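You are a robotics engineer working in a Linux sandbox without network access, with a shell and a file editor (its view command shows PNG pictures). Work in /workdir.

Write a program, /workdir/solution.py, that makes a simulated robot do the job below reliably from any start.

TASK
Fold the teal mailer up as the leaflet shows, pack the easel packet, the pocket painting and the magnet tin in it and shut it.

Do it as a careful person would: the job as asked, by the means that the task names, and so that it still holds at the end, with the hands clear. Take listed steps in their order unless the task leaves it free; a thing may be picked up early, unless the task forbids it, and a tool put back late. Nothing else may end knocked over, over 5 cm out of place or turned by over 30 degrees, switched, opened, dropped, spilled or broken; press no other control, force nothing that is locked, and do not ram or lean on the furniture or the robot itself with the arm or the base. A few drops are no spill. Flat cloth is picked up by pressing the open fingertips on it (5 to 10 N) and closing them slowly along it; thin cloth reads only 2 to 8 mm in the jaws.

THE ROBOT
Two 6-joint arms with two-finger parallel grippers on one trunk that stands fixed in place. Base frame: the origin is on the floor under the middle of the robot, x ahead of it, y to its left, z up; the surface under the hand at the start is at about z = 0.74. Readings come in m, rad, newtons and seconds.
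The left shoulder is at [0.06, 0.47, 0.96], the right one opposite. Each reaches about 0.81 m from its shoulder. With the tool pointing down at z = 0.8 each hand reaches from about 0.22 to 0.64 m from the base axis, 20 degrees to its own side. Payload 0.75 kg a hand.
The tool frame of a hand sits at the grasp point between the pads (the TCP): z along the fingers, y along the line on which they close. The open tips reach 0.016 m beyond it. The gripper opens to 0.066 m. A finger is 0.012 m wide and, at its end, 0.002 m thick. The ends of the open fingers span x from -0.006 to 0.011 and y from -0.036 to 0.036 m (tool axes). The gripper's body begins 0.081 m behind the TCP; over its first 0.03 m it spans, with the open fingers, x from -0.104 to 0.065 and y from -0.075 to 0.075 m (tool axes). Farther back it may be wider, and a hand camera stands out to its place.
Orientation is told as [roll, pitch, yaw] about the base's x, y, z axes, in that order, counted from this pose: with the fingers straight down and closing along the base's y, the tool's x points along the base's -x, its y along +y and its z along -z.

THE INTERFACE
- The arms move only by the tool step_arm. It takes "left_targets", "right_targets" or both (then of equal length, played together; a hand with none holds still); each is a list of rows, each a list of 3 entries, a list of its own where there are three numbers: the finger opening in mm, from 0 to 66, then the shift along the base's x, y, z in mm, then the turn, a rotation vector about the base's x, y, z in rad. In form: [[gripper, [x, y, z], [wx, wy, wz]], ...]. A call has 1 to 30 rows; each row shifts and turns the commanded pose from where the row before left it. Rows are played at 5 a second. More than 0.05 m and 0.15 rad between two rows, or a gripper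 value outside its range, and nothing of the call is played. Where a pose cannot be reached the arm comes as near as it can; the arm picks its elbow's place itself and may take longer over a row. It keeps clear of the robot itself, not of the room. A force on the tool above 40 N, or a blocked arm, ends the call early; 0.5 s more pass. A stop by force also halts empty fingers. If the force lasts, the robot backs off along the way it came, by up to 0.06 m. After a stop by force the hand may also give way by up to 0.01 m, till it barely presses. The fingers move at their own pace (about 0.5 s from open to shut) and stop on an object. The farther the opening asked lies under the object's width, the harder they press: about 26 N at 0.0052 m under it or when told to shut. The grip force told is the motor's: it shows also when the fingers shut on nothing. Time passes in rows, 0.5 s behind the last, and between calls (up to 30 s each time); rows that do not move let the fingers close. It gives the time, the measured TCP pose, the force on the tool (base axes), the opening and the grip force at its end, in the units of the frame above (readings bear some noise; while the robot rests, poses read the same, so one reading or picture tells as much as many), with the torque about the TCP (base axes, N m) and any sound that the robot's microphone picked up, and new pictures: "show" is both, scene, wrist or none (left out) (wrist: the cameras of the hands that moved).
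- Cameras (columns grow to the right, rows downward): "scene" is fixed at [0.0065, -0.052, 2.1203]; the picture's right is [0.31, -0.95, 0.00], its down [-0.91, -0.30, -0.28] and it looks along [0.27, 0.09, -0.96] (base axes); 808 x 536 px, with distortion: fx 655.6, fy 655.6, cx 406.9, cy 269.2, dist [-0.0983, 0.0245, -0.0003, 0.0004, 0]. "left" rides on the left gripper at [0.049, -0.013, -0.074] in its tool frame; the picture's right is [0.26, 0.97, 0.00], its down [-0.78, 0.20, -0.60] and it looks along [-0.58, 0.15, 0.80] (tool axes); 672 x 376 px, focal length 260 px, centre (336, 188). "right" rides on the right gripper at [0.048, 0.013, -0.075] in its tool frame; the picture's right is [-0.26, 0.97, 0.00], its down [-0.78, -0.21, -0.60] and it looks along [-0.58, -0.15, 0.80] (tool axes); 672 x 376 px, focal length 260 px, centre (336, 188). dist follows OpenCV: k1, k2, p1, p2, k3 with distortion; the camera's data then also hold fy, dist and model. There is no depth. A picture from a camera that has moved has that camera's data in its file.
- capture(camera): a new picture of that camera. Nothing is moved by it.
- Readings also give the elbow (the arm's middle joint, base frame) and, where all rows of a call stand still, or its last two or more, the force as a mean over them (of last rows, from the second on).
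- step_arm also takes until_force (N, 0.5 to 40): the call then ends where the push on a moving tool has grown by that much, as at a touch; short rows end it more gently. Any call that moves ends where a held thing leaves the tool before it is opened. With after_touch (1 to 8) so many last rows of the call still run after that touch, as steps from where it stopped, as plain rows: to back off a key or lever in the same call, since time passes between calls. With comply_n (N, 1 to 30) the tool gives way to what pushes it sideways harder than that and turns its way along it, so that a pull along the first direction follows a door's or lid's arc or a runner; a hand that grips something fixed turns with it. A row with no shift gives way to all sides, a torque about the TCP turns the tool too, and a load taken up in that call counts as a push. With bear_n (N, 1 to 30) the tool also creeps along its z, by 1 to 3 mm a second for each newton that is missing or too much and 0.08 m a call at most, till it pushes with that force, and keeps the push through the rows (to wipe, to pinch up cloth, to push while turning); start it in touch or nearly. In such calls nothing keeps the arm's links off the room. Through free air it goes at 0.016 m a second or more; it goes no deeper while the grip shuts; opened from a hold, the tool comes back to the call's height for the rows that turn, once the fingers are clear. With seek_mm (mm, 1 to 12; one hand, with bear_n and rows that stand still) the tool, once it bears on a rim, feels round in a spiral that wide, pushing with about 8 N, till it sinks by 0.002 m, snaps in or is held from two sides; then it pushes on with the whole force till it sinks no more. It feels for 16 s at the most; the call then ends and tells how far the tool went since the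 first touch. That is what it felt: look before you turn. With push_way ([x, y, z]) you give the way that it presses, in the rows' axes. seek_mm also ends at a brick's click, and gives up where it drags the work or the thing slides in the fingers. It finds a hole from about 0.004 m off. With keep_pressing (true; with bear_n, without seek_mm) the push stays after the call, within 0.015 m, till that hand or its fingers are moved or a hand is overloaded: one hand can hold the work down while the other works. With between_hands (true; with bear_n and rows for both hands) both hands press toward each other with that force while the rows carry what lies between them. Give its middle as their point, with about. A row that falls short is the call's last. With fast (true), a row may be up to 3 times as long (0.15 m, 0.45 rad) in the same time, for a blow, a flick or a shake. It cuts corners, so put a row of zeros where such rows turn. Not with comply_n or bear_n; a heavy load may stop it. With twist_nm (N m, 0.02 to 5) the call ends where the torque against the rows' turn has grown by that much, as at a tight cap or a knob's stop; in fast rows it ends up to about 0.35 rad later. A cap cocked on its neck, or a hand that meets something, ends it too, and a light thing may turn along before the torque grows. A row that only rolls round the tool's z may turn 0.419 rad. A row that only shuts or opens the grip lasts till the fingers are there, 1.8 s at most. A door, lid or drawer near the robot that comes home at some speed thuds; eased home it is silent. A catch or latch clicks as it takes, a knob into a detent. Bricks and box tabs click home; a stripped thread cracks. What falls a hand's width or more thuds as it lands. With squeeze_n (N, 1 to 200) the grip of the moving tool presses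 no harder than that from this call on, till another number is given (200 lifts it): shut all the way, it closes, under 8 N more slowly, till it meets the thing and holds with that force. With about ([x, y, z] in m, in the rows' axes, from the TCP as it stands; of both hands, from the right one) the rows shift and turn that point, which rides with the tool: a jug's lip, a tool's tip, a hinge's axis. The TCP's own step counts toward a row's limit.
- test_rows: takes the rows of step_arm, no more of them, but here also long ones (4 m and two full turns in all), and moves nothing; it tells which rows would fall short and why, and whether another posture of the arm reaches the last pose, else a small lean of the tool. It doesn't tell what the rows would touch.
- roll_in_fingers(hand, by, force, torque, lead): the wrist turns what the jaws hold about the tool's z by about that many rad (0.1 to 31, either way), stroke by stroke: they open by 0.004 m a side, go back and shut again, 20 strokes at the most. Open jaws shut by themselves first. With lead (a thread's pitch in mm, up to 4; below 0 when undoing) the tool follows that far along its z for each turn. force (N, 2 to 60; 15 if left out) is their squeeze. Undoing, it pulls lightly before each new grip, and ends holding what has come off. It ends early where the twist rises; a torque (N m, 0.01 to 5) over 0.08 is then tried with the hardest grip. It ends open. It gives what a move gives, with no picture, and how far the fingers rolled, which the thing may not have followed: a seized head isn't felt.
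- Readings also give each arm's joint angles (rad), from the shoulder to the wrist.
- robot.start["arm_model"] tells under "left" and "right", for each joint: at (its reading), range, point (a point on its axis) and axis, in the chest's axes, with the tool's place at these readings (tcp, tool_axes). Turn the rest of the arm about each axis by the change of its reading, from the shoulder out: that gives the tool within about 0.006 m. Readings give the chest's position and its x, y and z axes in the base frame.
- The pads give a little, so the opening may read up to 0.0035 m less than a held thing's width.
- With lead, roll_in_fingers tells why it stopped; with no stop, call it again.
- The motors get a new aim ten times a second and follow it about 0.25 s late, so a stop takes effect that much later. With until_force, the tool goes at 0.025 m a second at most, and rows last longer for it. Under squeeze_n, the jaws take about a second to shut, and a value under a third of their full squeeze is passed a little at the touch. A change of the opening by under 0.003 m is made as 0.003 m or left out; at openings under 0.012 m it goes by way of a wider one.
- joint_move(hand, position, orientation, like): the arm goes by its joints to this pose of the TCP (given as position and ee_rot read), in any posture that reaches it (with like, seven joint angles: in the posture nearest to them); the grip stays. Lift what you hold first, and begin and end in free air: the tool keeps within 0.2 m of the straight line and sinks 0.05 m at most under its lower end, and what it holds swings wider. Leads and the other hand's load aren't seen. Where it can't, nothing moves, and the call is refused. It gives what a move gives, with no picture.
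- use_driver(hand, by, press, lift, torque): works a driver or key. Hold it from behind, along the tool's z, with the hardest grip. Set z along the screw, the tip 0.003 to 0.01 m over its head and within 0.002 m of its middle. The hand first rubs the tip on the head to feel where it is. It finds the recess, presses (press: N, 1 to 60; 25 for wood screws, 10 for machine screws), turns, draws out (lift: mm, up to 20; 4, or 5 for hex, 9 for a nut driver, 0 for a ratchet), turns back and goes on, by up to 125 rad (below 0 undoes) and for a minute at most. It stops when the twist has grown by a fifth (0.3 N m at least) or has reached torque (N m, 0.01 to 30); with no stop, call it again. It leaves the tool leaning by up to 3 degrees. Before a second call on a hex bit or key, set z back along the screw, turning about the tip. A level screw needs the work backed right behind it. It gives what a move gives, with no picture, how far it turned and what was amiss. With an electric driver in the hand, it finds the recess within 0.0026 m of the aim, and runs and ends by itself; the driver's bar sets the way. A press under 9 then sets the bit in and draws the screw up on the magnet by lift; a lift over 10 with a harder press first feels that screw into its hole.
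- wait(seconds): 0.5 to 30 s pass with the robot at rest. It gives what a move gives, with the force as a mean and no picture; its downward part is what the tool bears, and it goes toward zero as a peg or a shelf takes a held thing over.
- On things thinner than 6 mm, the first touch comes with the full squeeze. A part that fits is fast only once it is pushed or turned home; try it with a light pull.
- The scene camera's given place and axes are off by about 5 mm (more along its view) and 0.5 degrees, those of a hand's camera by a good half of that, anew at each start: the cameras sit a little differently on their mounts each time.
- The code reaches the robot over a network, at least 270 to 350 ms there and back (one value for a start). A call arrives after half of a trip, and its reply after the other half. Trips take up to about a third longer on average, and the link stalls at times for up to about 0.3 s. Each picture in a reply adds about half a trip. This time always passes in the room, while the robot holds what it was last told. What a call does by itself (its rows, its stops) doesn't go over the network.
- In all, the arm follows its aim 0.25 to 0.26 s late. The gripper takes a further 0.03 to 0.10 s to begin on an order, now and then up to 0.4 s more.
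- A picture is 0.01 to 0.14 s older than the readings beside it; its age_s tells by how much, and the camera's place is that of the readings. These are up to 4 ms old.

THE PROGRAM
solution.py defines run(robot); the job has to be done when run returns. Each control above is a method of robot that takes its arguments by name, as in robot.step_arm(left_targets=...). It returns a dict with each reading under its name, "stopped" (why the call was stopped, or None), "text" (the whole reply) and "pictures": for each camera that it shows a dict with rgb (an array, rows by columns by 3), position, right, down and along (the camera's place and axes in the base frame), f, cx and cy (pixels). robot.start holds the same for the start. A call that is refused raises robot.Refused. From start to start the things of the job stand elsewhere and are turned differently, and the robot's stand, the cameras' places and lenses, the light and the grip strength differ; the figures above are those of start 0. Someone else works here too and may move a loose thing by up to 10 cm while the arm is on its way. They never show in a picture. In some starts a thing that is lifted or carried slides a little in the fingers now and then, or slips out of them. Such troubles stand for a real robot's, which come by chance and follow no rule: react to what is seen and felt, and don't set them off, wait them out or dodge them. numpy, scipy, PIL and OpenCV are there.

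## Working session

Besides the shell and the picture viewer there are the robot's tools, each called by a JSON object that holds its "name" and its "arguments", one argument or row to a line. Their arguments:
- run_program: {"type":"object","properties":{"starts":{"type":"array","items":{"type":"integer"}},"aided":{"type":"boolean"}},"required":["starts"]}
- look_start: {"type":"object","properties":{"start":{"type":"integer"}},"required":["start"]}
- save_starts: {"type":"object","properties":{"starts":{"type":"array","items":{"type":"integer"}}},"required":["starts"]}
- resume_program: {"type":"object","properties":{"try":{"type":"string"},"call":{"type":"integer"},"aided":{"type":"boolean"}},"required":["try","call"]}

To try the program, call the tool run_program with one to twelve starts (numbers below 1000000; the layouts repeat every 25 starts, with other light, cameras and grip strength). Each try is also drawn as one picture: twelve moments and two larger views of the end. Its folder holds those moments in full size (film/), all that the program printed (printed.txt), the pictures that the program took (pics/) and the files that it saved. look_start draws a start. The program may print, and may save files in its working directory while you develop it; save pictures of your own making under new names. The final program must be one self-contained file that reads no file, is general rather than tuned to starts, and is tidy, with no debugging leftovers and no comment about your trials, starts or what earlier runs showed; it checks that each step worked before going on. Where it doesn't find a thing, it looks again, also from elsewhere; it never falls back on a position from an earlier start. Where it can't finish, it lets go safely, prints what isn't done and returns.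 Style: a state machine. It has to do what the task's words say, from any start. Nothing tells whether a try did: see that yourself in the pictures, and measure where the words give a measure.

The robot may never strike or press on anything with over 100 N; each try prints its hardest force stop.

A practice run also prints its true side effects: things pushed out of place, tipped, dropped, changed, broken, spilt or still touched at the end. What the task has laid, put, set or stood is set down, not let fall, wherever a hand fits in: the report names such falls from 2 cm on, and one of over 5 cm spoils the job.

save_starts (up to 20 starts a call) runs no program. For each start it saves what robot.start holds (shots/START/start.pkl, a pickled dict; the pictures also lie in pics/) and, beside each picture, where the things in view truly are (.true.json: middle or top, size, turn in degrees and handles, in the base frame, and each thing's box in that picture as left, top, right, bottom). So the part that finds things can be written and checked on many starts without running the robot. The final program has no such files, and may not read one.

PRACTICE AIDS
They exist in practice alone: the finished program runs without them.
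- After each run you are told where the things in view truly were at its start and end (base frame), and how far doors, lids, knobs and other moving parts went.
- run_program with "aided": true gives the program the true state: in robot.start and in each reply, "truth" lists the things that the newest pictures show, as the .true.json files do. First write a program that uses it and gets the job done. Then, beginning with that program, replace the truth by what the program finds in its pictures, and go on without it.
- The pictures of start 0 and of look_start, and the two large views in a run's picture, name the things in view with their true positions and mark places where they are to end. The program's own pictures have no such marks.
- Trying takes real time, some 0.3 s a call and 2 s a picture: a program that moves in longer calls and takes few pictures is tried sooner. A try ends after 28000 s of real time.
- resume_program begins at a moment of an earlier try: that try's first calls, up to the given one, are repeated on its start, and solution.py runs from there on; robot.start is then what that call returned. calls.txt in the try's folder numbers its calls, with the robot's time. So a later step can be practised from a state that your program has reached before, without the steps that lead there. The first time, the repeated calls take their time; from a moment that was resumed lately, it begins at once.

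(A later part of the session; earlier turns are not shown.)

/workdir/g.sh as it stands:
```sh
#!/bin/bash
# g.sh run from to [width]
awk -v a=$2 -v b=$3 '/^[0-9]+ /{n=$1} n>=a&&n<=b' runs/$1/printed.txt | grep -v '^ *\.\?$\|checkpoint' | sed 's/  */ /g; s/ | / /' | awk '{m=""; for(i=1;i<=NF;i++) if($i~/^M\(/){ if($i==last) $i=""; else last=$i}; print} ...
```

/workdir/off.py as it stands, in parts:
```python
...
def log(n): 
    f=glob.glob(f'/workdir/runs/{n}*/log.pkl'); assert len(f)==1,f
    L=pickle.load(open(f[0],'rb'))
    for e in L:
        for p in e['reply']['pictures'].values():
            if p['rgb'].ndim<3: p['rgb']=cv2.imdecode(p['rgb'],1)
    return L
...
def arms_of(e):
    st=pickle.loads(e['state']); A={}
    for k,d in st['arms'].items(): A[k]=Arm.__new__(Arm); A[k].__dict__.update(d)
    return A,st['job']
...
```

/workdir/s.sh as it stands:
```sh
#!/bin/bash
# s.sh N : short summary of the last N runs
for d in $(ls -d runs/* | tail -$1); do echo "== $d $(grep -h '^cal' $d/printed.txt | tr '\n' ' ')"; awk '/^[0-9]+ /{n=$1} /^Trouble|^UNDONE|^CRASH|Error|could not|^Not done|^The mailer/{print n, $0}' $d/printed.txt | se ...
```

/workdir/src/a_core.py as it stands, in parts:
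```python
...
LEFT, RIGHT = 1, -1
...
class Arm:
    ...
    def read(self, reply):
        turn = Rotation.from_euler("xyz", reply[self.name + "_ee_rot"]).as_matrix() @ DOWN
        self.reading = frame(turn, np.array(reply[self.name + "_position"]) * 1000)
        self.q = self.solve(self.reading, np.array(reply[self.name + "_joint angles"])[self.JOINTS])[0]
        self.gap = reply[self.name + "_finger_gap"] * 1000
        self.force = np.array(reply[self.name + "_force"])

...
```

```bash
cd /workdir && cat src/c_wares.py src/f_lid.py src/f_pack.py
```

```text
# ------------------------------------------------------- finding the things

THICK = 16.0
Thing = namedtuple("Thing", "name length width sure trait points pattern")


def colour(rgb):
    return np.log(rgb + 30) - 0.6 * np.log(rgb.mean(-1, keepdims=True) + 30)


def pinkness(rgb):
    red, green, blue = rgb[..., :1], rgb[..., 1:2], rgb[..., 2:]
    return np.clip(np.minimum(red - green - 15, 3 * (blue - green) + 25) / (red + 30) * 4, 0, 1)


def inkiness(rgb):
    ground = cv2.morphologyEx(np.ascontiguousarray(rgb), cv2.MORPH_CLOSE, np.ones((11, 11), np.uint8))
    return (np.log((ground[..., 0] + 30) / (rgb[..., 0] + 30)) * is_wood(ground))[..., None]


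def soft(image):
    return np.atleast_3d(cv2.GaussianBlur(image, (0, 0), 1.4))


def describe(name, length, width, sure, trait, ground, marks, margin=-1.0):
    """A thing by the look of its top: marks are (left, right, bottom, top, colour, stencil) on a ground colour."""
    face = np.full((240, 240, 3), ground, np.float32)
    for left, right, bottom, top, ink, stencil in marks:
        patch = face[int(120 - 2 * top):int(120 - 2 * bottom), int(120 + 2 * left):int(120 + 2 * right)]
        patch += (ink - patch) * cv2.resize(stencil, patch.shape[1::-1], interpolation=cv2.INTER_AREA)[..., None]
    x, y = np.meshgrid(*[np.arange(-size / 2 - margin, size / 2 + margin + 0.1) for size in (length, width)])
    pattern = soft(trait(sample(cv2.GaussianBlur(face, (0, 0), 1.6), np.dstack([119.5 + 2 * x, 119.5 - 2 * y]))))
    return Thing(name, length, width, sure, trait, np.dstack([x, y, 0 * x]), pattern)


def lettering(text):
    ink = cv2.putText(np.zeros((160, 900), np.uint8), text, (20, 110), cv2.FONT_HERSHEY_SIMPLEX, 4, 1, 16)
    x, y, width, height = cv2.boundingRect(ink)
    return ink[y:y + height, x:x + width].astype(np.float32)


SOLID = np.ones((1, 1), np.float32)
DISC = cv2.circle(np.zeros((201, 201), np.float32), (100, 100), 100, 1, -1)
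TIN = describe("magnet tin", 54, 54, 0.75, pinkness, (150, 150, 150), [(-23, 23, -23, 23, (240, 100, 160), DISC)], 4)
PAINTING = describe("pocket painting", 76, 51, 0.68, colour, (50, 150, 150), [
    (0, 40, 9, 27, (90, 180, 60), SOLID), (-40, 0, -27, -9, (60, 80, 180), SOLID), (-40, 40, -9.5, 9.5, (200, 160, 150), SOLID),
    (-40, 40, -7, 7, (35, 40, 55), SOLID), (-40, 40, -2, 2, (230, 215, 50), SOLID)])
EASEL = describe("easel packet", 100, 40, 0.75, inkiness, (205, 170, 115), [
    *[(left, left + width, -0.5, 10, (70, 55, 35), lettering(letter)) for letter, left, width in zip(
        "MINIEASEL", (-41, -29, -25, -14, -6.5, 2, 13, 23, 33), (10.5, 2, 9.5, 2.5, 8, 10.5, 9, 8.5, 8))],
    (-19.5, 19.5, -14.5, -6.5, (70, 55, 35), lettering("Pyojinmu"))])
THINGS = [TIN, PAINTING, EASEL]

FINGER = np.array([(x, y, z) for z, xs, ys in ((17, (-3, 9), (-1, 3)), (-29, (-20, 19), (3, 21)), (-50, (-28, 29), (5, 27)))
                   for x in xs for y in ys], float)


def unhidden(view):
    """The view's picture with a fourth channel that is 1 where the hand's fingers leave it free."""
    free = np.ones(view.rgb.shape[:2], np.float32)
    for flip in (1, -1):
        corners = view.pixels(carry(inverse(view.pose()) @ view.arm.true_pose(view.q), (FINGER + [0, view.gap / 2, 0]) * [1, flip, 1]))
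        cv2.fillConvexPoly(free, cv2.convexHull(corners.astype(np.int32)), 0)
    return np.dstack([view.smooth(), free])


def agreement(product, seen, known, share):
    """A correlation from sums of products and squares, lessened by a wrong contrast or if only a share is in sight."""
    return product / np.sqrt((0.9 * seen + 0.1 * known) * (0.1 * seen + 0.9 * known) + 1e-6) * np.interp(share, [0.25, 0.4, 0.7], [0, 0.8, 1])


def traits_at(thing, view, image, points):
    """The thing's trait on a 1 mm grid of points in the camera's frame, and which of them are in sight."""
    seen = sample(image, view.pixels(points))
    return soft(thing.trait(seen[..., :3])), soft(seen[..., 3])[..., 0] > 0.97


def likeness(thing, view, image, pose):
    """How well the picture fits the thing's top at a pose in the camera's frame."""
    values, free = traits_at(thing, view, image, carry(pose, thing.points))
    if free.mean() < 0.3:
        return 0.0
    a, b = (values[free] - values[free].mean(0) for values in (values, thing.pattern))
    return agreement((a * b).sum(), (a * a).sum(), (b * b).sum(), free.mean())


def find_thing(thing, view, plane, reach):
    """The likeness and the pose of the thing's top where it fits best, within reach of a plane's origin."""
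    image, plane_seen, cells = unhidden(view), inverse(view.pose()) @ plane, int(reach / 2) + 28
    x, y = np.meshgrid(*[np.arange(-2 * cells, 2 * cells + 1.0)] * 2)
    values, free = traits_at(thing, view, image, carry(plane_seen, np.dstack([x, y, 0 * x])))
    free = free[::2, ::2].astype(np.float32)
    values = values[::2, ::2] * free[..., None]
    squares, trials = (values ** 2).sum(2), []

    def total(layer, kernel):
        return cv2.matchTemplate(np.ascontiguousarray(layer), np.ascontiguousarray(kernel), cv2.TM_CCORR)

    x, y = np.meshgrid(*[np.arange(-56.0, 57, 2)] * 2)
    for yaw in range(0, 360, 360 if thing is TIN else 6):
        spots = (np.dstack([x, y, 0 * x]) @ rz(yaw) - thing.points[0, 0])[..., :2]
        shape = (sample(np.ones(thing.pattern.shape[:2], np.float32), spots) > 0.99).astype(np.float32)
        pattern = np.atleast_3d(sample(thing.pattern - thing.pattern.mean((0, 1)), spots)) * shape[..., None]
        count = total(free, shape) + 1e-3
        a = np.array([total(layer, shape) for layer in np.moveaxis(values, 2, 0)])
        b = np.array([total(free, layer) for layer in np.moveaxis(pattern, 2, 0)])
        spread_a = np.maximum(total(squares, shape) - (a * a).sum(0) / count, 0)
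        spread_b = np.maximum(total(free, (pattern ** 2).sum(2)) - (b * b).sum(0) / count, 1)
        product = total(values, pattern) - (a * b).sum(0) / count
        _, best, _, place = cv2.minMaxLoc(agreement(product, spread_a, spread_b, count / shape.sum()))
        trials.append((best, [*(2.0 * (np.array(place) - cells + 28)), yaw]))

    def misfit(trial):
        return -likeness(thing, view, image, plane_seen @ frame(rz(trial[2]), [*trial[:2], 0]))

    fit = min((minimize(misfit, trial, method="Nelder-Mead",
                        options={"initial_simplex": trial + 1.5 * np.eye(4, 3, -1), "xatol": 0.1, "fatol": 0.01})
               for _, trial in sorted(trials)[-3:]), key=lambda result: result.fun)
    return -fit.fun, plane @ frame(rz(fit.x[2]), [*fit.x[:2], 0])


# --------------------------------------------------------------------- lid

FLANK = Way((-10, -175, 135), rz(-10) @ tool(0, 62), OPEN)


def fold_wing(hand, last=155):
    def way(angle):
        turn = rz(np.interp(angle, [30, 150], [24, -12])) @ tool(0, 62)
        return Way(hand.on("wing", (152, -110, -5), wing=angle), turn, 0)

    hand.look(FLANK, lid=(hand.angle("lid"), 5))
    first = hand.angle("wing") - 20
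    hand.go(moved(way(first), (10, -55, 20)), way(first))
    hand.go(*map(way, span(first, last)), speed=7)
    hand.pause(4)
    hand.go(*map(way, span(last, 60, 18)))
    hand.look(FLANK, lid=(hand.angle("lid"), 8), wing=(88, 20))


def fold_flap(hand, last=108):
    def way(angle, gap=0.0, away=0.0):
        turn = ry(90 - hand.angle("back") - hand.angle("lid") - angle) @ tool(-90, 85)
        return Way(hand.on("flap", (269, -55, CARD / 2), flap=angle) - away * turn[:, 2], turn, gap)

    hand.look(way(hand.angle("flap"), 50, 90), lid=(hand.angle("lid"), 5), flap=(hand.angle("flap"), 5))
    first = hand.angle("flap")
    hand.go(way(first, 50), speed=15)
    hand.go(way(first))
    hand.go(*map(way, span(first, last)), speed=7)
    hand.pause(3)
    rest = 0.645 * (last - 15)
    hand.go(*map(way, span(last, rest)))
    hand.go(way(rest, 30))
    hand.look(way(rest, 30, 50), FLANK, lid=(hand.angle("lid"), 8), flap=(rest, 15))


def tuck_flap(hand):
    """With one finger on the flap and the other over the lid, lower the lid and lead the flap behind the front wall."""
    def on_flap(lid):
        flap = np.interp(lid, [first, max(48, first + 5)], [bent, 115])
        return Way(hand.on("flap", (265, -15, 0), lid=lid, flap=flap), tool(-90, 5, -25), 54, (3, -27, 16))

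    def on_lid(lid):
        gap = np.interp(lid, [68, 80], [54, OPEN])
        return Way(hand.on("lid", (171, -15, 0), lid=lid), tool(-90, 5, np.interp(lid, [68, 90], [-8, 10])), gap, (3, gap / 2, 16))

    hand.look(Way((-40, -90, 225), tool(-45, 10, -20), OPEN), lid=(hand.angle("lid"), 5), flap=(hand.angle("flap"), 5))
    first, bent = hand.angle("lid"), hand.angle("flap")
    hand.go(moved(on_flap(first), (-10, 0, 30)), on_flap(first), speed=20)
    hand.go(*map(on_flap, span(first, 62, 4)), speed=6)
    hand.go(*[on_flap(62)._replace(turn=tool(-90, 5, lean)) for lean in span(-22, -8, 3)])
    hand.go(*map(on_lid, span(70, 80, 3)), speed=3)
    hand.go(*map(on_lid, span(80, 90, 3)), on_lid(90)._replace(force=-8 * UP), speed=3)
    hand.pause(4)
    hand.rise(150)
    hand.look(Way((-70, -120, 160), tool(-20, 12, 0), OPEN), lid=(85, 10), flap=(92, 8))


def press_lid(hand):
    way = Way((-40, -5, 71), tool(0, 0, -8), OPEN)
    hand.go(moved(way, (0, 0, 50)))
    hand.go(way, way._replace(force=-8 * UP), way._replace(force=-16 * UP), speed=5)
    hand.pause(4)
    hand.go(way, moved(way, (0, 0, 50)), speed=6)


# ----------------------------------------------------------------- packing

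def outline_of(thing, pose):
    """Points round a thing, seen from above."""
    turns = np.arange(0, 360, 15)
    ring = np.c_[cos(turns), sin(turns), 0 * turns]
    ring = ring if thing is TIN else ring / abs(ring).max(1, keepdims=True)
    return carry(pose, ring * [thing.length / 2, thing.width / 2, 0])[:, :2]


def box(x, y):
    return np.array([(x[0], y[0]), (x[1], y[0]), (x[1], y[1]), (x[0], y[1])], float)


class Space:
    """The part of the board that the blank and the fingers need on its way through some poses."""

    CELL, CORNER = 2.0, np.array([0.0, -800.0])

    def __init__(self, poses):
        free = np.ones((800, 450), np.uint8)
        shapes = [(pose, box((60, 110), (-185, 185))) for pose in poses[:-2]]
        shapes += [(pose, box((-35, 35), (-278, 278))) for pose in poses[-2:]]
        shapes += [(a + (b - a) * part, BLANK) for a, b in zip(poses, poses[1:]) for part in np.linspace(0, 1, 20)]
        for pose, shape in shapes:
            cv2.fillPoly(free, [self.cells(carry(pose, np.insert(shape, 2, 0, axis=1))[:, :2])], 0)
        self.distances = cv2.distanceTransform(free, cv2.DIST_L2, 5) * self.CELL

    def cells(self, points):
        return np.clip((points - self.CORNER) / self.CELL, 0, [449, 799]).astype(np.int32)

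    def distance(self, points):
        columns, rows = self.cells(points).T
        return self.distances[rows, columns].min()


def free_spot(thing, pose, side, space, board, others):
    """The nearest pose on one side of the board at which a thing is out of the way."""
    def margin(spot):
        outline = outline_of(thing, spot)
        on_board = BOARD_SIZE / 2 - abs(carry(inverse(board), np.insert(outline, 2, 0, axis=1))[:, :2])
        apart = np.linalg.norm(outline[:, None] - others, axis=2).min(initial=99)
        return min(space.distance(outline) - 22, on_board.min() - 3, apart - 35, 0)

    yaws = [yaw_of(pose)] + [90 * whole(yaw_of(pose) / 90) for whole in (np.floor, np.ceil) if thing is not TIN]
    spots = [frame(rz(yaw), (x, side * y, pose[2, 3])) for yaw in yaws for x in range(280, 571, 10) for y in range(200, 521, 10)]
    return max(spots, key=lambda spot: 50 * margin(spot) - offset(pose, spot))


def grasp_for(hand, thing, pose, leans, others, goal=None):
    """The best way to take a thing by its width, with the tool leaning along its length, and to bring it to a goal."""
    def merit(way):
        base = placed(way, hand.side, hand.mailer.pose)
        tips = base.place[:2] + np.outer([-38, 38], base.turn[:2, 1])
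        apart = np.linalg.norm(tips[:, None] - others, axis=2).min(initial=20)
        swing = np.linalg.norm(spin_of(way.turn @ hand.turn().T))
        ends = [way, Way(way.place + goal_place - place, rz(goal_yaw - yaw) @ way.turn)]
        return min(*[hand.ease(end) / 0.25 for end in ends], *[(hand.room(end) - 3) / 15 for end in ends],
                   (apart - 3) / 15, 1.0) - 0.03 * swing

    (place, yaw), (goal_place, goal_yaw) = hand.local(pose), hand.local(pose if goal is None else goal)
    way = max((Way(place - (THICK - 3) * UP, rz(yaw + turn) @ tool(0, 0, lean), OPEN)
               for turn in range(0, 360, 20 if thing is TIN else 180) for lean in leans), key=merit)
    check(hand.ease(way) > 0, f"the {thing.name} is out of reach")
    return way


def pick(hand, thing, pose, *choices):
    """Take a thing up; gives its top's pose in the tool's frame."""
    for reach in (110, 50, 50, 50):
        hand.go(*hand.via(moved(grasp_for(hand, thing, pose, *choices), 70 * UP)), show="wrist")
        score, seen = find_thing(thing, hand.view(), frame(origin=pose[:3, 3]), reach)
        check(score > thing.sure, f"the {thing.name} is not where it was seen")
        seen = frame(pose[:3, :3], seen[:3, 3]) if thing is TIN else seen
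        change, pose = offset(pose, seen), seen
        if change < 15:
            break
    way = grasp_for(hand, thing, pose, *choices)
    hand.go(*hand.via(moved(way, 40 * UP)), moved(way, 25 * UP), show="wrist")
    score, seen = find_thing(thing, hand.view(), frame(origin=pose[:3, 3]), 20)
    check(score > thing.sure - 0.1 and np.linalg.norm((seen - pose)[:3, 3]) < 6, f"the {thing.name} has moved")
    hand.go(moved(way, 10 * UP), way, speed=8)
    check(hand.where()[2] < way.place[2] + 8, f"the fingers did not get down beside the {thing.name}")
    hand.go(way._replace(gap=0), *[Way(None)] * 4, squeeze_n=14)
    held = inverse(hand.arm.true_pose()) @ pose
    held[1, 3] = 0
    hand.go(moved(way, 26 * UP)._replace(gap=0), speed=10, show="wrist")
    return in_hand(hand, thing, held)


def in_hand(hand, thing, held):
    """Check that a thing is still in the jaws, and see where."""
    check(abs(hand.arm.gap - thing.width + 1) < 5, f"the {thing.name} is not in the jaws")
    score, seen = find_thing(thing, hand.view(), hand.arm.true_pose() @ held, 30)
    return inverse(hand.arm.true_pose()) @ seen if score > thing.sure - 0.05 else held


def set_down(hand, thing, held, place, turn):
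    """Lower a held thing till the middle of its underside is at a place, and let go."""
    way = Way(place, turn, 0, carry(held, -THICK * UP) * [1, -hand.side, 1])
    height = hand.where(way.at)[2] - place[2]
    hand.go(moved(way, height * UP), moved(way, 12 * UP), moved(way, 5 * UP), moved(way, -UP), speed=14)
    hand.go(Way(None, gap=min(OPEN, thing.width + 13)), squeeze_n=200)
    hand.go(Way(hand.where() + max(height, 45) * UP), speed=14)


def set_aside(hand, thing, pose, goal, others):
    held = pick(hand, thing, pose, [0], others, goal)
    (_, yaw), (place, goal_yaw) = hand.local(hand.arm.true_pose() @ held), hand.local(goal)
    set_down(hand, thing, held, place - THICK * UP, rz(0 if thing is TIN else goal_yaw - yaw) @ hand.turn())
    hand.rise(140)


def pack(hand, thing, pose, level, others):
    """Lay a thing in the middle of the mailer, on top of what is there up to a level."""
    crosswise = thing.length > 85
    turn = tool(-90, 0, -17) if crosswise else tool(180, 0, -13)
    held = pick(hand, thing, pose, [0 if crosswise else 13], others)
    x, y, z = hand.where()
    hand.go(Way((x, min(y, -300), z)), Way((min(x, 0), min(y, -300), z)))
    hand.go(*hand.via(Way((-25, -255, z), turn)))
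    hand.other.look(BESIDE)
    hand.go(Way((-25, -170, 92)), Way((-25, -25, 92)), Way((0, 0, 92)), show="wrist")
    held = in_hand(hand, thing, held)
    set_down(hand, thing, held, np.array([5, 0, level + (5.5 if crosswise else 0)]), turn)
    hand.go(Way((-15, 0, 105), gap=OPEN), show="wrist")
    inside = lies_inside(hand, thing, level)
    hand.go(Way((-35, -60, 110)), Way((-50, -190, 120)))
    hand.look(*hand.via(BESIDE))
    check(inside, f"the {thing.name} does not lie in the mailer")


def lies_inside(hand, thing, level):
    """Whether the hand's camera shows a thing in the mailer, clear of where the wings and the flap go."""
    score, seen = find_thing(thing, hand.view(), hand.mailer.pose @ frame(origin=(0, 0, level + THICK)), 60)
    outline = outline_of(thing, inverse(hand.mailer.pose) @ seen)
    return score > thing.sure and (outline.min(0) > (-48, -75)).all() and (outline.max(0) < (58, 75)).all()
```

```bash
cd /workdir && cat dev.py; cat off.py; cat pv.py; cat ov.py; cat ed.py; wc -l dry.py
```

```text
# ======================= development harness (not part of the final program)
import pickle, base64, zlib, traceback, sys
np.set_printoptions(suppress=True,linewidth=220,precision=1)
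SH={'front wall':'F','back wall':'B','lid':'Lid','tuck flap':'T','left outer wall':'LO','left wall top':'LT','left inner wall':'LI','right outer wall':'RO','right wall top':'RT','right inner wall':'RI','left front ear':'LFe','left back ear':'LBe','right front ear':'RFe','right back ear':'RBe','left lid wing':'LW','right lid wing':'RW'}
DEV={'n':0,'log':[],'job':None,'quiet':False}
def I3(v): return '('+','.join(str(int(round(x))) for x in v)+')'
def truth_line(r):
    o=''
    for t in r.get('truth',[]):
        if t['name']=='teal mailer': o=f"M{I3(np.array(t['centre'][:2])*1000)}y{t['yaw']+90:.0f}"+(f" TILT{t['tilt']} " if t['tilt'] else ' ')+o
        if 'now' in t and abs(t['now']-DEV.setdefault('last',{}).get(t['name'],0))>1.4: o+=f"{SH[t['name'][12:]]}={t['now']:.0f} "; DEV['last'][t['name']]=t['now']
    return o
def step_name():
    f=sys._getframe(2); n='-'
    while f:
        if f.f_code.co_varnames[:1]==('hand',) or f.f_code.co_name in ('hold','back_off','find_things','look_over','withdraw'): n=f.f_code.co_name; break
        f=f.f_back
    new=n!=DEV.get('step'); DEV['step']=n; return n if new else ''
_call=Rig.call
def dev_call(self,control,**a):
    DEV['n']+=1
    r=_call(self,control,**a); job=DEV['job']; s=''
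    P=np.eye(4) if job.mailer.pose is None else inverse(job.mailer.pose)
    for side,arm in self.arms.items():
        if arm.name+'_targets' in a or a.get('hand')==arm.name:
            p=carry(P@arm.true_pose(),TIP); s+=f" {arm.name[0]}{I3(p)} e{I3(p-carry(P@arm.true_pose(arm.aimed),TIP))} F{I3(arm.force)} g{arm.gap:.1f}"
    ex=[l for l in r['text'].split('\n') if not l.startswith(('left_','right_','time','chest','left joints','right joints','stops so','picture')) and l.strip()]
    if not DEV['quiet'] or r['stopped']: print(DEV['n'],step_name()+s,'|',truth_line(r),ex or '')
    DEV['log'].append(dict(n=DEV['n'],control=control,args=a,reply={**r,'pictures':{k:{**p,'rgb':cv2.imencode('.png',p['rgb'])[1]} for k,p in r['pictures'].items()}},state=snapshot()))
    return r
Rig.call=dev_call
AB={k:''.join(w[0].upper() for w in k.split()) for k in CREASES}; AB.update(lid='Lid',flap='T')
_update=Mailer.update
def dev_update(self,views,guesses):
    if DEV.get('dry'):
        self.angles.update({k:v[0] for k,v in guesses.items()}); return 0
    DEV['log'][-1]['update']=(self.pose,dict(self.angles),set(self.locked),guesses)
    try: return _update(self,views,guesses)
    finally:
        a=self.angles; T={t['name'][12:]:t['now'] for t in DEV['job'].rig.reply.get('truth',[]) if 'now' in t}
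        def tr(c): return next((f"[{v:.0f}]" for k,v in T.items() if SH[k].upper()==AB[c].upper() and abs(v-a[c])>3),'')
        q=np.mean([Sight(v).misfit(stacked(self.pose,a)) for v in views])
        print('   see',I3(self.pose[:2,3])+f"y{yaw_of(self.pose):.0f}",*[f"{AB[c]}={a[c]:.0f}"+tr(c) for c in CREASES if c in guesses or tr(c)],f'misfit {q:.2f}' if q>.15 else '')
Mailer.update=dev_update
_cal=calibrate
def calibrate(s,p):
    r=_cal(s,p); print('cal',len(s),f'miss {r[1]:.1f}',I3(r[0][:2,3])); return r
_find=find_thing
def find_thing(thing,view,plane,reach):
    if DEV.get('dry'): return 0.9,DEV['things'][thing.name]
    sc,P=_find(thing,view,plane,reach); t=[t for t in DEV['job'].rig.reply.get('truth',[]) if t['name']==thing.name]
    print(f"   find {thing.name[:6]} {sc:.2f}",I3(P[:3,3]-[0,0,BOARD_Z+8]),f"y{yaw_of(P):.0f}",*[f"[{I3(np.array(k['centre'])*1000-[0,0,BOARD_Z])} y{k['yaw']:.0f} t{k['tilt']}]" for k in t]); return sc,P
def snapshot():
    job=DEV['job']
    return pickle.dumps(dict(n=DEV['n'],clicks=job.rig.clicks,job={**job.mailer.__dict__,**{k:v for k,v in job.__dict__.items() if k not in ('rig','mailer','left','right')}},arms={k:v.__dict__ for k,v in job.rig.arms.items()}))
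def checkpoint(name):
    open(f'ck_{name}.pkl','wb').write(snapshot()); print('== checkpoint',name,'call',DEV['n'])
def wait(t): DEV['job'].rig.call('wait',seconds=t)
def _wrap(i,f):
    def g(job):
        if not job.troubles: checkpoint(f's{i}')
        print('--',f.__name__); f(job)
    g.__doc__=f.__doc__; return g
STATES=[(_wrap(i,f),c) for i,(f,c) in enumerate(STATES)]
def run(robot):
    if STATE is None: job=Job(robot)
    else:
        st=pickle.loads(zlib.decompress(base64.b64decode(STATE))); job=Job.__new__(Job); job.__dict__.update(dict(board=frame(origin=(413,-17,BOARD_Z)),places={},packed=0,troubles=0)); job.__dict__.update(st['job']); DEV['n']=st['n']
        job.mailer=Mailer()
        for k in job.mailer.__dict__: job.mailer.__dict__[k]=job.__dict__.pop(k,job.mailer.__dict__[k])
        job.rig=Rig.__new__(Rig); job.rig.robot=robot; job.rig.reply=robot.start; job.rig.arms={}; job.rig.clicks=st.get('clicks',0)
        for k,d in st['arms'].items():
            job.rig.arms[k]=Arm.__new__(Arm); job.rig.arms[k].__dict__.update(d)
        job.left,job.right=(Hand(job.rig,job.mailer,s) for s in (LEFT,RIGHT))
    DEV['job']=job
    try: experiment(job,job.left,job.right)
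    except Exception: print('CRASH',*[f'{f.name}:{f.line[:60]}' for f in traceback.extract_tb(sys.exc_info()[2])[-5:]],repr(sys.exc_info()[1]),sep='\n')
    if not DEV.get('dry'):
        checkpoint('end'); pickle.dump(DEV['log'],open('log.pkl','wb')); print(' '*2600+'.')
def truth(name):
    if DEV.get("dry"): return 50
    for t in DEV['job'].rig.reply.get('truth',[]):
        if SH.get(t['name'][12:])==name: return t['now']
import pickle,time,glob,sys
exec(''.join(open(f).read() for f in sorted(glob.glob('/workdir/src/*.py'))))
np.set_printoptions(suppress=True,linewidth=200,precision=2)
def start(s): return pickle.load(open(f'/workdir/shots/{s%25}/start.pkl','rb'))
def log(n): 
    f=glob.glob(f'/workdir/runs/{n}*/log.pkl'); assert len(f)==1,f
    L=pickle.load(open(f[0],'rb'))
    for e in L:
        for p in e['reply']['pictures'].values():
            if p['rgb'].ndim<3: p['rgb']=cv2.imdecode(p['rgb'],1)
    return L
TN={'front wall':'front','back wall':'back','tuck flap':'flap'}
def tname(n):
    n=n[12:]; return TN.get(n,n.replace(' wall top',' top').replace(' wall','').replace('lid wing','wing'))
def arms_of(e):
    st=pickle.loads(e['state']); A={}
    for k,d in st['arms'].items(): A[k]=Arm.__new__(Arm); A[k].__dict__.update(d)
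    return A,st['job']
def views_of(e):
    A,_=arms_of(e); return [View(e['reply']['pictures'][a.name],a) for a in A.values() if a.name in e['reply'].get('pictures',{})]
def truths(L,ang=None):
    """per call (pose, angles) from truth, carried forward"""
    ang=dict(ang or {c:arms_of(L[0])[1]['angles'][c] for c in CREASES}); pose=None; out={}
    for e in L:
        for t in e['reply'].get('truth',[]):
            if t['name']=='teal mailer': pose=frame(rz(t['yaw']+90),[*(np.array(t['centre'][:2])*1000),BOARD_Z])
            if 'now' in t: ang[tname(t['name'])]=t['now']
        out[e['n']]=(pose,dict(ang))
    return out
def overlay(view,pose,angles,txt=''):
    s=Sight(view); im=view.rgb.copy(); i,p,a,o=s.edges(stacked(pose,angles),3)
    for px,f in zip(s.pixels(p),np.isfinite(o)): cv2.circle(im,tuple((px*16).astype(int)),20,(255,255,0) if f else (255,0,0),-1,cv2.LINE_AA,4)
    cv2.putText(im,txt,(5,18),0,.6,(255,0,255),2); return im
def sheet(ims,f='/workdir/v/a.png',n=2):
    ims=list(ims); n=min(n,len(ims)); ims+=[ims[0]*0]*(-len(ims)%n)
    cv2.imwrite(f,np.vstack([np.hstack(ims[i:i+n]) for i in range(0,len(ims),n)])[...,::-1])
# pv.py run call[:cam] ... -> v/a.png
import sys,pickle,glob,cv2,numpy as np
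f=glob.glob(f'/workdir/runs/{sys.argv[1]}*/log.pkl')[0]; L={e['n']:e for e in pickle.load(open(f,'rb'))}
ims=[]
for a in sys.argv[2:]:
    n,*c=a.split(':'); P=L[int(n)]['reply']['pictures']
    for k in P:
        if c and k[0] not in c[0]: continue
        im=P[k]['rgb'].copy(); im=cv2.imdecode(im,1) if im.ndim<3 else im
        if len(c)>1:
            x,y,w=map(int,c[1].split(',')); h=w*376//672; im=im[max(0,y-h//2):y+h//2,max(0,x-w//2):x+w//2]
        im=cv2.resize(im,(672,376),interpolation=cv2.INTER_CUBIC); cv2.putText(im,f'{n} {k}',(5,18),0,.6,(255,0,0),2); ims.append(im)
if len(ims)%2 and len(ims)>1: ims.append(ims[0]*0)
out=ims[0] if len(ims)==1 else np.vstack([np.hstack(ims[i:i+2]) for i in range(0,len(ims),2)])
cv2.imwrite('/workdir/v/a.png',out[...,::-1])
# ov.py run call[t] ... : overlay of the tracked state (next call's state) or truth (t)
exec(open('/workdir/off.py').read())
L=log(sys.argv[1]); T=truths(L); E={e['n']:e for e in L}; ims=[]
for a in sys.argv[2:]:
    n=int(a.strip('t'))
    j=arms_of(E.get(n+1,E[n]))[1]; P,A=j['pose'],j['angles']
    if 't' in a: A=T[n][1]
    ims+=[overlay(v,P,A,a) for v in views_of(E[n])]
sheet(ims)
def sub(f,a,b):
    f='/workdir/'+f; s=open(f).read(); assert s.count(a)==1,(f,a,s.count(a)); open(f,'w').write(s.replace(a,b))
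def between(f,a,b,new):
    f='/workdir/'+f; s=open(f).read(); i=s.index(a); j=s.index(b,i+1) if b else len(s); open(f,'w').write(s[:i]+new+s[j:])
71 dry.py
```

```bash
cd /workdir && ./s.sh 6; ./g.sh 050_start22 250 300 170
```

```text
== runs/050_start1 cal 12 miss 1.5 (374,137) 
103  'raise the back wall': the back wall does not stay up.
223  'roll the right side wall in': a pose is out of the right arm's reach.
243  'roll the right side wall in': a pose is out of the right arm's reach.
272  'roll the right side wall in': a pose is out of the right arm's reach.
272 UNDONE ['roll the right side wall in', 'raise the left side wall and roll it in', 'pack the magnet tin, the pocket painting an
== runs/050_start12 cal 12 miss 1.8 (337,-93) 
180  'fold the front ears': the mailer has moved.
311  'roll the right side wall in': the tabs of a side wall did not click.
342  'roll the right side wall in': a move ended early: stopped in row 7 (right hand): the force on the tool passed its limit at 4
351  'roll the right side wall in': the mailer does not look as expected.
351 UNDONE ['roll the right side wall in', 'raise the left side wall and roll it in', 'pack the magnet tin, the pocket painting an
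== runs/050_start20 cal 11 miss 2.1 (276,-90) 
126  'raise the back wall': the back wall does not stay up.
380  'pack the magnet tin, the pocket painting and the easel packet': the mailer does not look as expected.
395  'pack the magnet tin, the pocket painting and the easel packet': not all things are to be seen.
410  'pack the magnet tin, the pocket painting and the easel packet': not all things are to be seen.
410 UNDONE ['pack the magnet tin, the pocket painting and the easel packet', "fold the lid's wings and tuck flap", 'shut the lid']
== runs/050_start22 cal 12 miss 1.7 (335,-21) 
295  'pack the magnet tin, the pocket painting and the easel packet': the fingers did not get down beside the easel packet.
309  'pack the magnet tin, the pocket painting and the easel packet': the fingers did not get down beside the easel packet.
323  'pack the magnet tin, the pocket painting and the easel packet': the fingers did not get down beside the easel packet.
323 UNDONE ['pack the magnet tin, the pocket painting and the easel packet', "fold the lid's wings and tuck flap", 'shut the lid']
== runs/050_start5 cal 12 miss 1.7 (329,70) 
20  'make room for the folding': the easel packet has moved.
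355  'fold the lid's wings and tuck flap': a wing does not stay in.
408  'fold the lid's wings and tuck flap': a wing does not stay in.
446 UNDONE []
== runs/050_start8 cal 12 miss 1.6 (275,6) 
185  'roll the right side wall in': a pose is out of the right arm's reach.
210  'roll the right side wall in': a pose is out of the right arm's reach.
218  'roll the right side wall in': the mailer does not look as expected.
218 UNDONE ['roll the right side wall in', 'raise the left side wall and roll it in', 'pack the magnet tin, the pocket painting an
250 l(-10,80,101) e(3,-3,4) F(2,-3,-2) g0.0 M(368,-1)y2 
251 - l(-50,190,120) e(0,0,0) F(2,-3,-1) g65.9  F=89
252 leave_wall r(0,-83,57) e(6,2,2) F(0,-1,-2) g8.5 M(369,1)y2 TILT1 
253 r(1,-81,60) e(8,4,5) F(0,0,-2) g35.5 M(370,2)y2 RT=93 
254 r(-30,-79,104) e(8,2,12) F(2,4,-3) g35.5 
255 r(-44,-187,134) e(6,3,14) F(2,4,-1) g65.5 
-- pack_things
256 - r(-45,-187,134) e(5,3,14) F(2,3,-2) g65.5 
 see (371,-2)y2 RT=90[93] RI=90[86] 
257 find_things l(-75,305,230) e(3,-1,4) F(-1,0,-2) g65.9 r(-97,-291,242) e(7,2,16) F(0,1,-2) g65.5 
 find magnet 0.98 (564,249,8) y-1 [(559,251,8) y-159 t0]
 find magnet 0.00 (220,-580,8) y0 [(559,251,8) y-159 t0]
 find pocket 0.90 (484,330,8) y-142 [(479,333,8) y-141 t0]
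 find pocket 0.49 (337,-13,8) y91 [(479,333,8) y-141 t0]
 find easel 0.51 (452,347,8) y-142 [(391,-380,8) y93 t0]
 find easel 0.91 (392,-385,8) y92 [(391,-380,8) y93 t0]
258 - r(-44,-191,131) e(6,-1,11) F(0,0,2) g65.5 
259 pick l(203,241,74) e(0,-2,1) F(-8,3,0) g65.9 
 find magnet 0.99 (563,249,8) y0 [(559,251,8) y-159 t0]
260 l(201,241,27) e(-1,-1,-1) F(0,0,2) g65.9 
 find magnet 0.99 (563,249,8) y1 [(559,251,8) y-159 t0]
261 l(201,243,2) e(-1,0,-1) F(-1,1,2) g65.9 
262 l(201,243,1) e(-2,0,-2) F(-4,1,5) g52.2 
263 l(202,243,28) e(0,0,-1) F(0,-1,-3) g52.2 
 find magnet 0.99 (563,251,35) y-2 [(560,253,35) y-159 t0]
264 pack l(0,300,28) e(0,0,0) F(3,-1,-3) g52.2 
265 l(-23,261,28) e(-1,1,0) F(2,-3,-3) g52.2 
266 l(-25,257,27) e(0,2,0) F(3,-2,-3) g52.2 
267 r(-45,-191,128) e(5,-1,8) F(1,0,2) g65.5 
 see (372,-2)y3 RT=90[93] RI=90[86] 
268 l(-1,0,90) e(-1,0,-2) F(-4,7,0) g52.2 
 find magnet 0.94 (368,-2,97) y141 [(367,1,96) y-16 t0]
269 set_down l(10,1,5) e(2,1,2) F(-3,3,7) g52.2 
270 l(11,2,4) e(3,2,2) F(-2,2,6) g65.7 M(371,-1)y2 
271 l(11,1,88) e(0,-1,-2) F(0,0,-3) g66.0 
272 pack l(-16,1,101) e(-1,1,-4) F(4,-8,-2) g66.0 
 find magnet 0.99 (379,-3,11) y4 [(378,0,11) y-16 t0]
273 l(-51,188,120) e(-1,-2,0) F(2,-5,-2) g66.0 
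274 l(-48,192,120) e(2,2,0) F(3,-4,-1) g66.0 
 see (374,-4)y2 RT=90[93] RI=90[86] 
275 - r(-46,-190,128) e(4,0,8) F(0,1,-2) g65.5 
276 pick l(123,331,72) e(2,1,-1) F(-4,1,-1) g66.0 
 find pocket 0.83 (483,331,8) y-142 [(479,332,8) y-141 t0]
277 l(120,333,26) e(0,1,-2) F(1,0,1) g66.0 
 find pocket 0.81 (483,331,8) y-142 [(479,332,8) y-141 t0]
278 l(120,333,1) e(0,2,-2) F(0,1,3) g65.9 
279 l(120,333,1) e(-1,1,-2) F(0,0,7) g50.3 
280 l(122,334,29) e(1,2,0) F(0,0,-3) g50.2 
 find pocket 0.75 (483,333,36) y-142 [(479,335,36) y-141 t0]
281 pack l(0,335,27) e(0,2,-2) F(4,0,-4) g50.2 
282 l(-22,264,29) e(0,0,0) F(3,-3,-2) g50.2 
283 l(-25,255,29) e(0,0,0) F(3,-2,-2) g50.2 
284 r(-45,-191,129) e(5,-1,9) F(0,1,0) g65.5 
 see (374,-5)y2 RT=90[93] RI=90[86] 
285 l(-1,-1,92) e(-1,-1,0) F(-4,7,1) g50.2 
 find pocket 0.73 (384,-5,99) y2 [(370,-3,99) y2 t1]
286 set_down l(-6,-1,20) e(0,-1,1) F(-2,2,5) g50.2 
287 l(-8,1,14) e(-1,1,-5) F(-2,3,1) g64.2 
288 l(-8,-1,85) e(0,-2,-2) F(0,1,-2) g64.2 
289 pack l(-15,-1,103) e(0,-1,-2) F(0,0,-2) g64.2 
 find pocket 0.82 (366,-7,27) y2 [(365,-4,27) y3 t0]
290 l(-50,188,118) e(0,-2,-2) F(2,-5,-2) g64.2 
291 l(-50,190,119) e(0,0,-1) F(2,-4,-1) g64.2 
 see (374,-4)y2 RT=90[93] RI=90[86] 
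292 - l(-51,189,119) e(-1,-1,-1) F(2,-4,-1) g64.2 
293 pick r(11,-377,84) e(7,5,11) F(-4,-1,1) g65.5 
 find easel 0.97 (391,-384,8) y93 [(391,-380,8) y93 t0]
294 r(8,-378,39) e(4,2,11) F(0,0,1) g65.5 
 find easel 0.97 (391,-384,8) y92 [(391,-380,8) y93 t0]
295 r(8,-377,13) e(4,3,10) F(0,1,2) g65.5 
Trouble in the step 'pack the magnet tin, the pocket painting and the easel packet': the fingers did not get down beside the easel packet.
296 back_off l(-52,190,119) e(-2,0,-1) F(2,-3,-2) g64.2 
297 l(-52,190,120) e(-2,0,0) F(1,-2,-2) g64.2 
298 l(-50,188,127) e(1,-2,2) F(1,1,-2) g64.2 
299 r(7,-378,13) e(3,3,10) F(0,0,1) g65.5 
300 r(7,-377,13) e(3,3,10) F(0,0,2) g65.5 
```

```bash
cd /workdir && ./g.sh 050_start22 180 252 200 | grep -v "^[0-9]* l(" | cut -c1-200
```

```text
180 hold_back l(38,89,54) e(2,0,2) F(1,0,15) g1.8 M(364,-3)y3 B=90 
181 - r(-71,-148,133) e(-1,2,-2) F(-2,-3,0) g65.9 
 see (367,-7)y2 
182 right_front r(-81,-60,49) e(0,2,1) F(-1,-1,1) g0.0 
183 r(-58,-60,54) e(-2,2,-1) F(-3,-3,2) g0.0  F=92
184 M(365,-4)y3 LBe=78 
185 r(-92,-62,96) e(1,0,-1) F(2,3,-2) g0.0  F=86
186 r(-68,-148,134) e(2,2,-1) F(-3,-2,1) g65.9 
 see (367,-7)y3 F=86 
187 roll_side r(0,-210,121) e(2,3,-2) F(-4,-2,0) g20.4 
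188 r(-2,-211,48) e(0,1,-4) F(0,1,2) g20.4 
189 r(-6,-98,81) e(4,-3,-2) F(-4,-7,2) g20.0  RT=5 RI=20 RO=90
190 r(-4,-82,69) e(6,1,4) F(-3,-5,5) g20.4 M(365,-3)y3 RT=80 RI=31 RBe=98 
191 r(-4,-70,22) e(6,0,4) F(-2,-6,5) g38.6  RI=50 RFe=90 RT=99 RBe=90
192 set_tabs r(-4,-84,21) e(6,1,4) F(-3,-5,6) g8.3 M(365,-2)y3 RI=108 RT=72 
193 r(-4,-84,21) e(6,1,4) F(-2,-4,6) g8.7 
194 r(-5,-84,7) e(5,1,-1) F(4,3,14) g9.3  RI=99 RT=81 F=88 ['heard: click, click']
195 r(-6,-83,7) e(4,1,-1) F(0,1,2) g8.8 M(365,-2)y2 
196 r(-8,-86,6) e(2,-2,-2) F(-1,-2,1) g37.8 M(364,-2)y2 
197 r(-6,-85,95) e(1,2,0) F(0,1,-3) g37.8 
198 press_ridge r(-24,-100,99) e(1,0,-1) F(4,4,-3) g65.8 
 see (367,-5)y2 RFE=90 RBE=90 RO=90 RT=90[81] RI=90[98] 
199 r(-7,-81,87) e(3,2,0) F(-2,-4,1) g0.0 M(365,-2)y2 
200 r(-4,-77,75) e(1,6,3) F(-4,-5,5) g0.0 
201 r(-4,-77,75) e(1,6,3) F(-3,-2,10) g0.0 
202 r(-4,-77,74) e(1,6,2) F(0,2,16) g0.0  RT=86 RI=94
203 r(-4,-78,73) e(1,5,1) F(0,0,22) g0.0  RT=95 RI=86
204 r(-9,-80,98) e(4,3,1) F(2,3,-3) g0.0 
-- lock_left_wall
205 hold_wall r(-45,-84,89) e(3,1,-1) F(-1,-3,1) g40.0  B=91
 see (368,-5)y2 RT=90[95] RI=90[86] misfit 0.26
206 r(-4,-82,55) e(2,3,0) F(-2,-3,2) g40.0 
207 r(-2,-84,55) e(4,1,0) F(-3,-3,5) g8.5 M(366,-1)y3 
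208 r(-2,-84,55) e(4,1,0) F(-1,-2,11) g8.5 
209 - l(35,90,53) e(2,2,1) F(-3,3,9) g1.8 
 see (369,-4)y3 B=88 LBE=80 RT=90[94] RI=90[86] 
213 right_back_ear l(25,109,43) e(-1,0,0) F(-2,3,3) g0.0 M(366,-1)y2 
215 
 see (368,-4)y3 LBE=90 RT=90[94] RI=90[86] 
218 lift_side l(-20,216,90) e(0,1,0) F(-4,2,1) g65.9 
 see (369,-3)y2 RT=90[94] RI=90[86] 
223  LI=43
 see (368,-3)y2 LI=17 RT=90[94] RI=90[86] 
226 raise_side l(1,219,20) e(1,0,-2) F(-2,2,2) g49.9 
228 
 see (371,-2)y2 LO=42 LI=20 RT=90[94] RI=90[86] 
231 roll_side l(-2,212,98) e(-1,1,-2) F(0,-1,2) g20.4 
236 set_tabs l(-6,75,19) e(4,-9,2) F(1,-3,1) g29.3 M(368,-1)y2 LI=61 ['stopped in row 4 (left hand): the held thing left the tool; the commanded pose is now the measured one']
244 press_ridge l(-24,101,99) e(1,1,-1) F(3,-5,-1) g65.5 
 see (369,-5)y2 LFE=90 LBE=90 LO=89 LT=90[80] LI=90[99] RT=90[94] RI=90[86] 
251 - l(-50,190,120) e(0,0,0) F(2,-3,-1) g65.9  F=89
252 leave_wall r(0,-83,57) e(6,2,2) F(0,-1,-2) g8.5 M(369,1)y2 TILT1 
```

```bash
cd /workdir && cat > /tmp/a.py <<'E'
exec(open('/workdir/off.py').read())
L=pickle.load(open(glob.glob('/workdir/runs/050_start22/log.pkl')[0],'rb'))
for e in L:
    if 233<=e['n']<=255:
        A,j=arms_of(e); a=A[RIGHT]
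        print(e['n'],e['control'],[k for k in e['args'] if 'targ' in k],a.reading[:3,3],a.command[:3,3]-a.reading[:3,3],a.force, e['reply']['stopped'])
for r in sorted(glob.glob('runs/050*')):
    L=pickle.load(open(r+'/log.pkl','rb'))
    for e in L:
        if e['reply']['stopped']: print(r,e['n'],e['reply']['stopped'])
E
python /tmp/a.py
```

```text
233 step_arm ['left_targets'] [356.4 -86.  816.1] [-3.51  0.18 -3.46] [-0.8 -2.2  9.6] None
234 step_arm ['left_targets'] [356.5 -86.  816.1] [-3.61  0.18 -3.46] [-0.9 -2.8 11.2] None
235 step_arm ['left_targets'] [356.5 -86.  816.1] [-3.61  0.18 -3.46] [-2.  -3.1 11.6] None
236 step_arm ['left_targets'] [356.8 -86.3 816.2] [-3.91  0.48 -3.56] [-0.4 -1.1  0.8] stopped in row 4 (left hand): the held thing left the tool; the commanded pose is now the measured one
237 joint_move [] [356.9 -86.4 816.3] [-4.01  0.58 -3.66] [ 0.1 -0.2  0.3] None
238 step_arm ['left_targets'] [356.6 -87.3 816. ] [-3.71  1.48 -3.36] [-0.6 -0.4  0.1] None
239 step_arm ['left_targets'] [356.7 -87.3 816. ] [-3.81  1.48 -3.36] [-0.2 -1.2  2. ] None
240 step_arm ['left_targets'] [356.8 -87.5 815.9] [-3.91  1.68 -3.26] [ 0.1 -1.4  0.7] None
241 step_arm ['left_targets'] [356.8 -87.5 815.9] [-3.91  1.68 -3.26] [-1.4 -0.7  0.9] None
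242 step_arm ['left_targets'] [356.6 -87.4 816. ] [-3.71  1.58 -3.36] [-0.1 -0.4  1.3] None
243 step_arm ['left_targets'] [356.6 -87.4 816. ] [-3.71  1.58 -3.36] [ 0.1 -0.6  0.7] None
244 step_arm ['left_targets'] [356.6 -87.3 816. ] [-3.71  1.48 -3.36] [-0.2 -0.8  1.2] None
245 step_arm ['left_targets'] [356.6 -87.3 816. ] [-3.71  1.48 -3.36] [ 0.9 -0.8  0.8] None
246 step_arm ['left_targets'] [356.6 -87.3 816. ] [-3.71  1.48 -3.36] [-0.1 -0.3 -1. ] None
247 step_arm ['left_targets'] [356.6 -87.3 816. ] [-3.71  1.48 -3.36] [-0.6  0.7 -0.8] None
248 step_arm ['left_targets'] [356.7 -87.3 816. ] [-3.81  1.48 -3.36] [ 0.6 -0.5 -1.2] None
249 step_arm ['left_targets'] [356.7 -87.3 816. ] [-3.81  1.48 -3.36] [0.8 0.2 0.5] None
250 step_arm ['left_targets'] [356.6 -87.2 816. ] [-3.71  1.38 -3.36] [0.4 0.3 0.5] None
251 step_arm ['left_targets'] [356.6 -87.2 816. ] [-3.71  1.38 -3.36] [ 0.1 -0.1  0.7] None
252 step_arm ['right_targets'] [358.3 -85.3 818.3] [-1.56  3.86  4.71] [-0.3 -1.3 -1.7] None
253 step_arm ['right_targets'] [359.5 -83.5 820.4] [-2.76  2.06  2.61] [ 0.2  0.1 -1.7] None
254 step_arm ['right_targets'] [328.6 -82.8 864.2] [-7.7  -0.29  1.18] [ 1.8  4.  -3.4] None
255 step_arm ['right_targets'] [ 327.7 -192.3  898.9] [-3.67 -3.04 -4.47] [ 2.5  3.5 -1.2] None
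runs/050_start12 341 stopped in row 7 (right hand): the force on the tool passed its limit at 40 N (the readings are from after the stop); the commanded pose is now the measured one
runs/050_start22 236 stopped in row 4 (left hand): the held thing left the tool; the commanded pose is now the measured one
```

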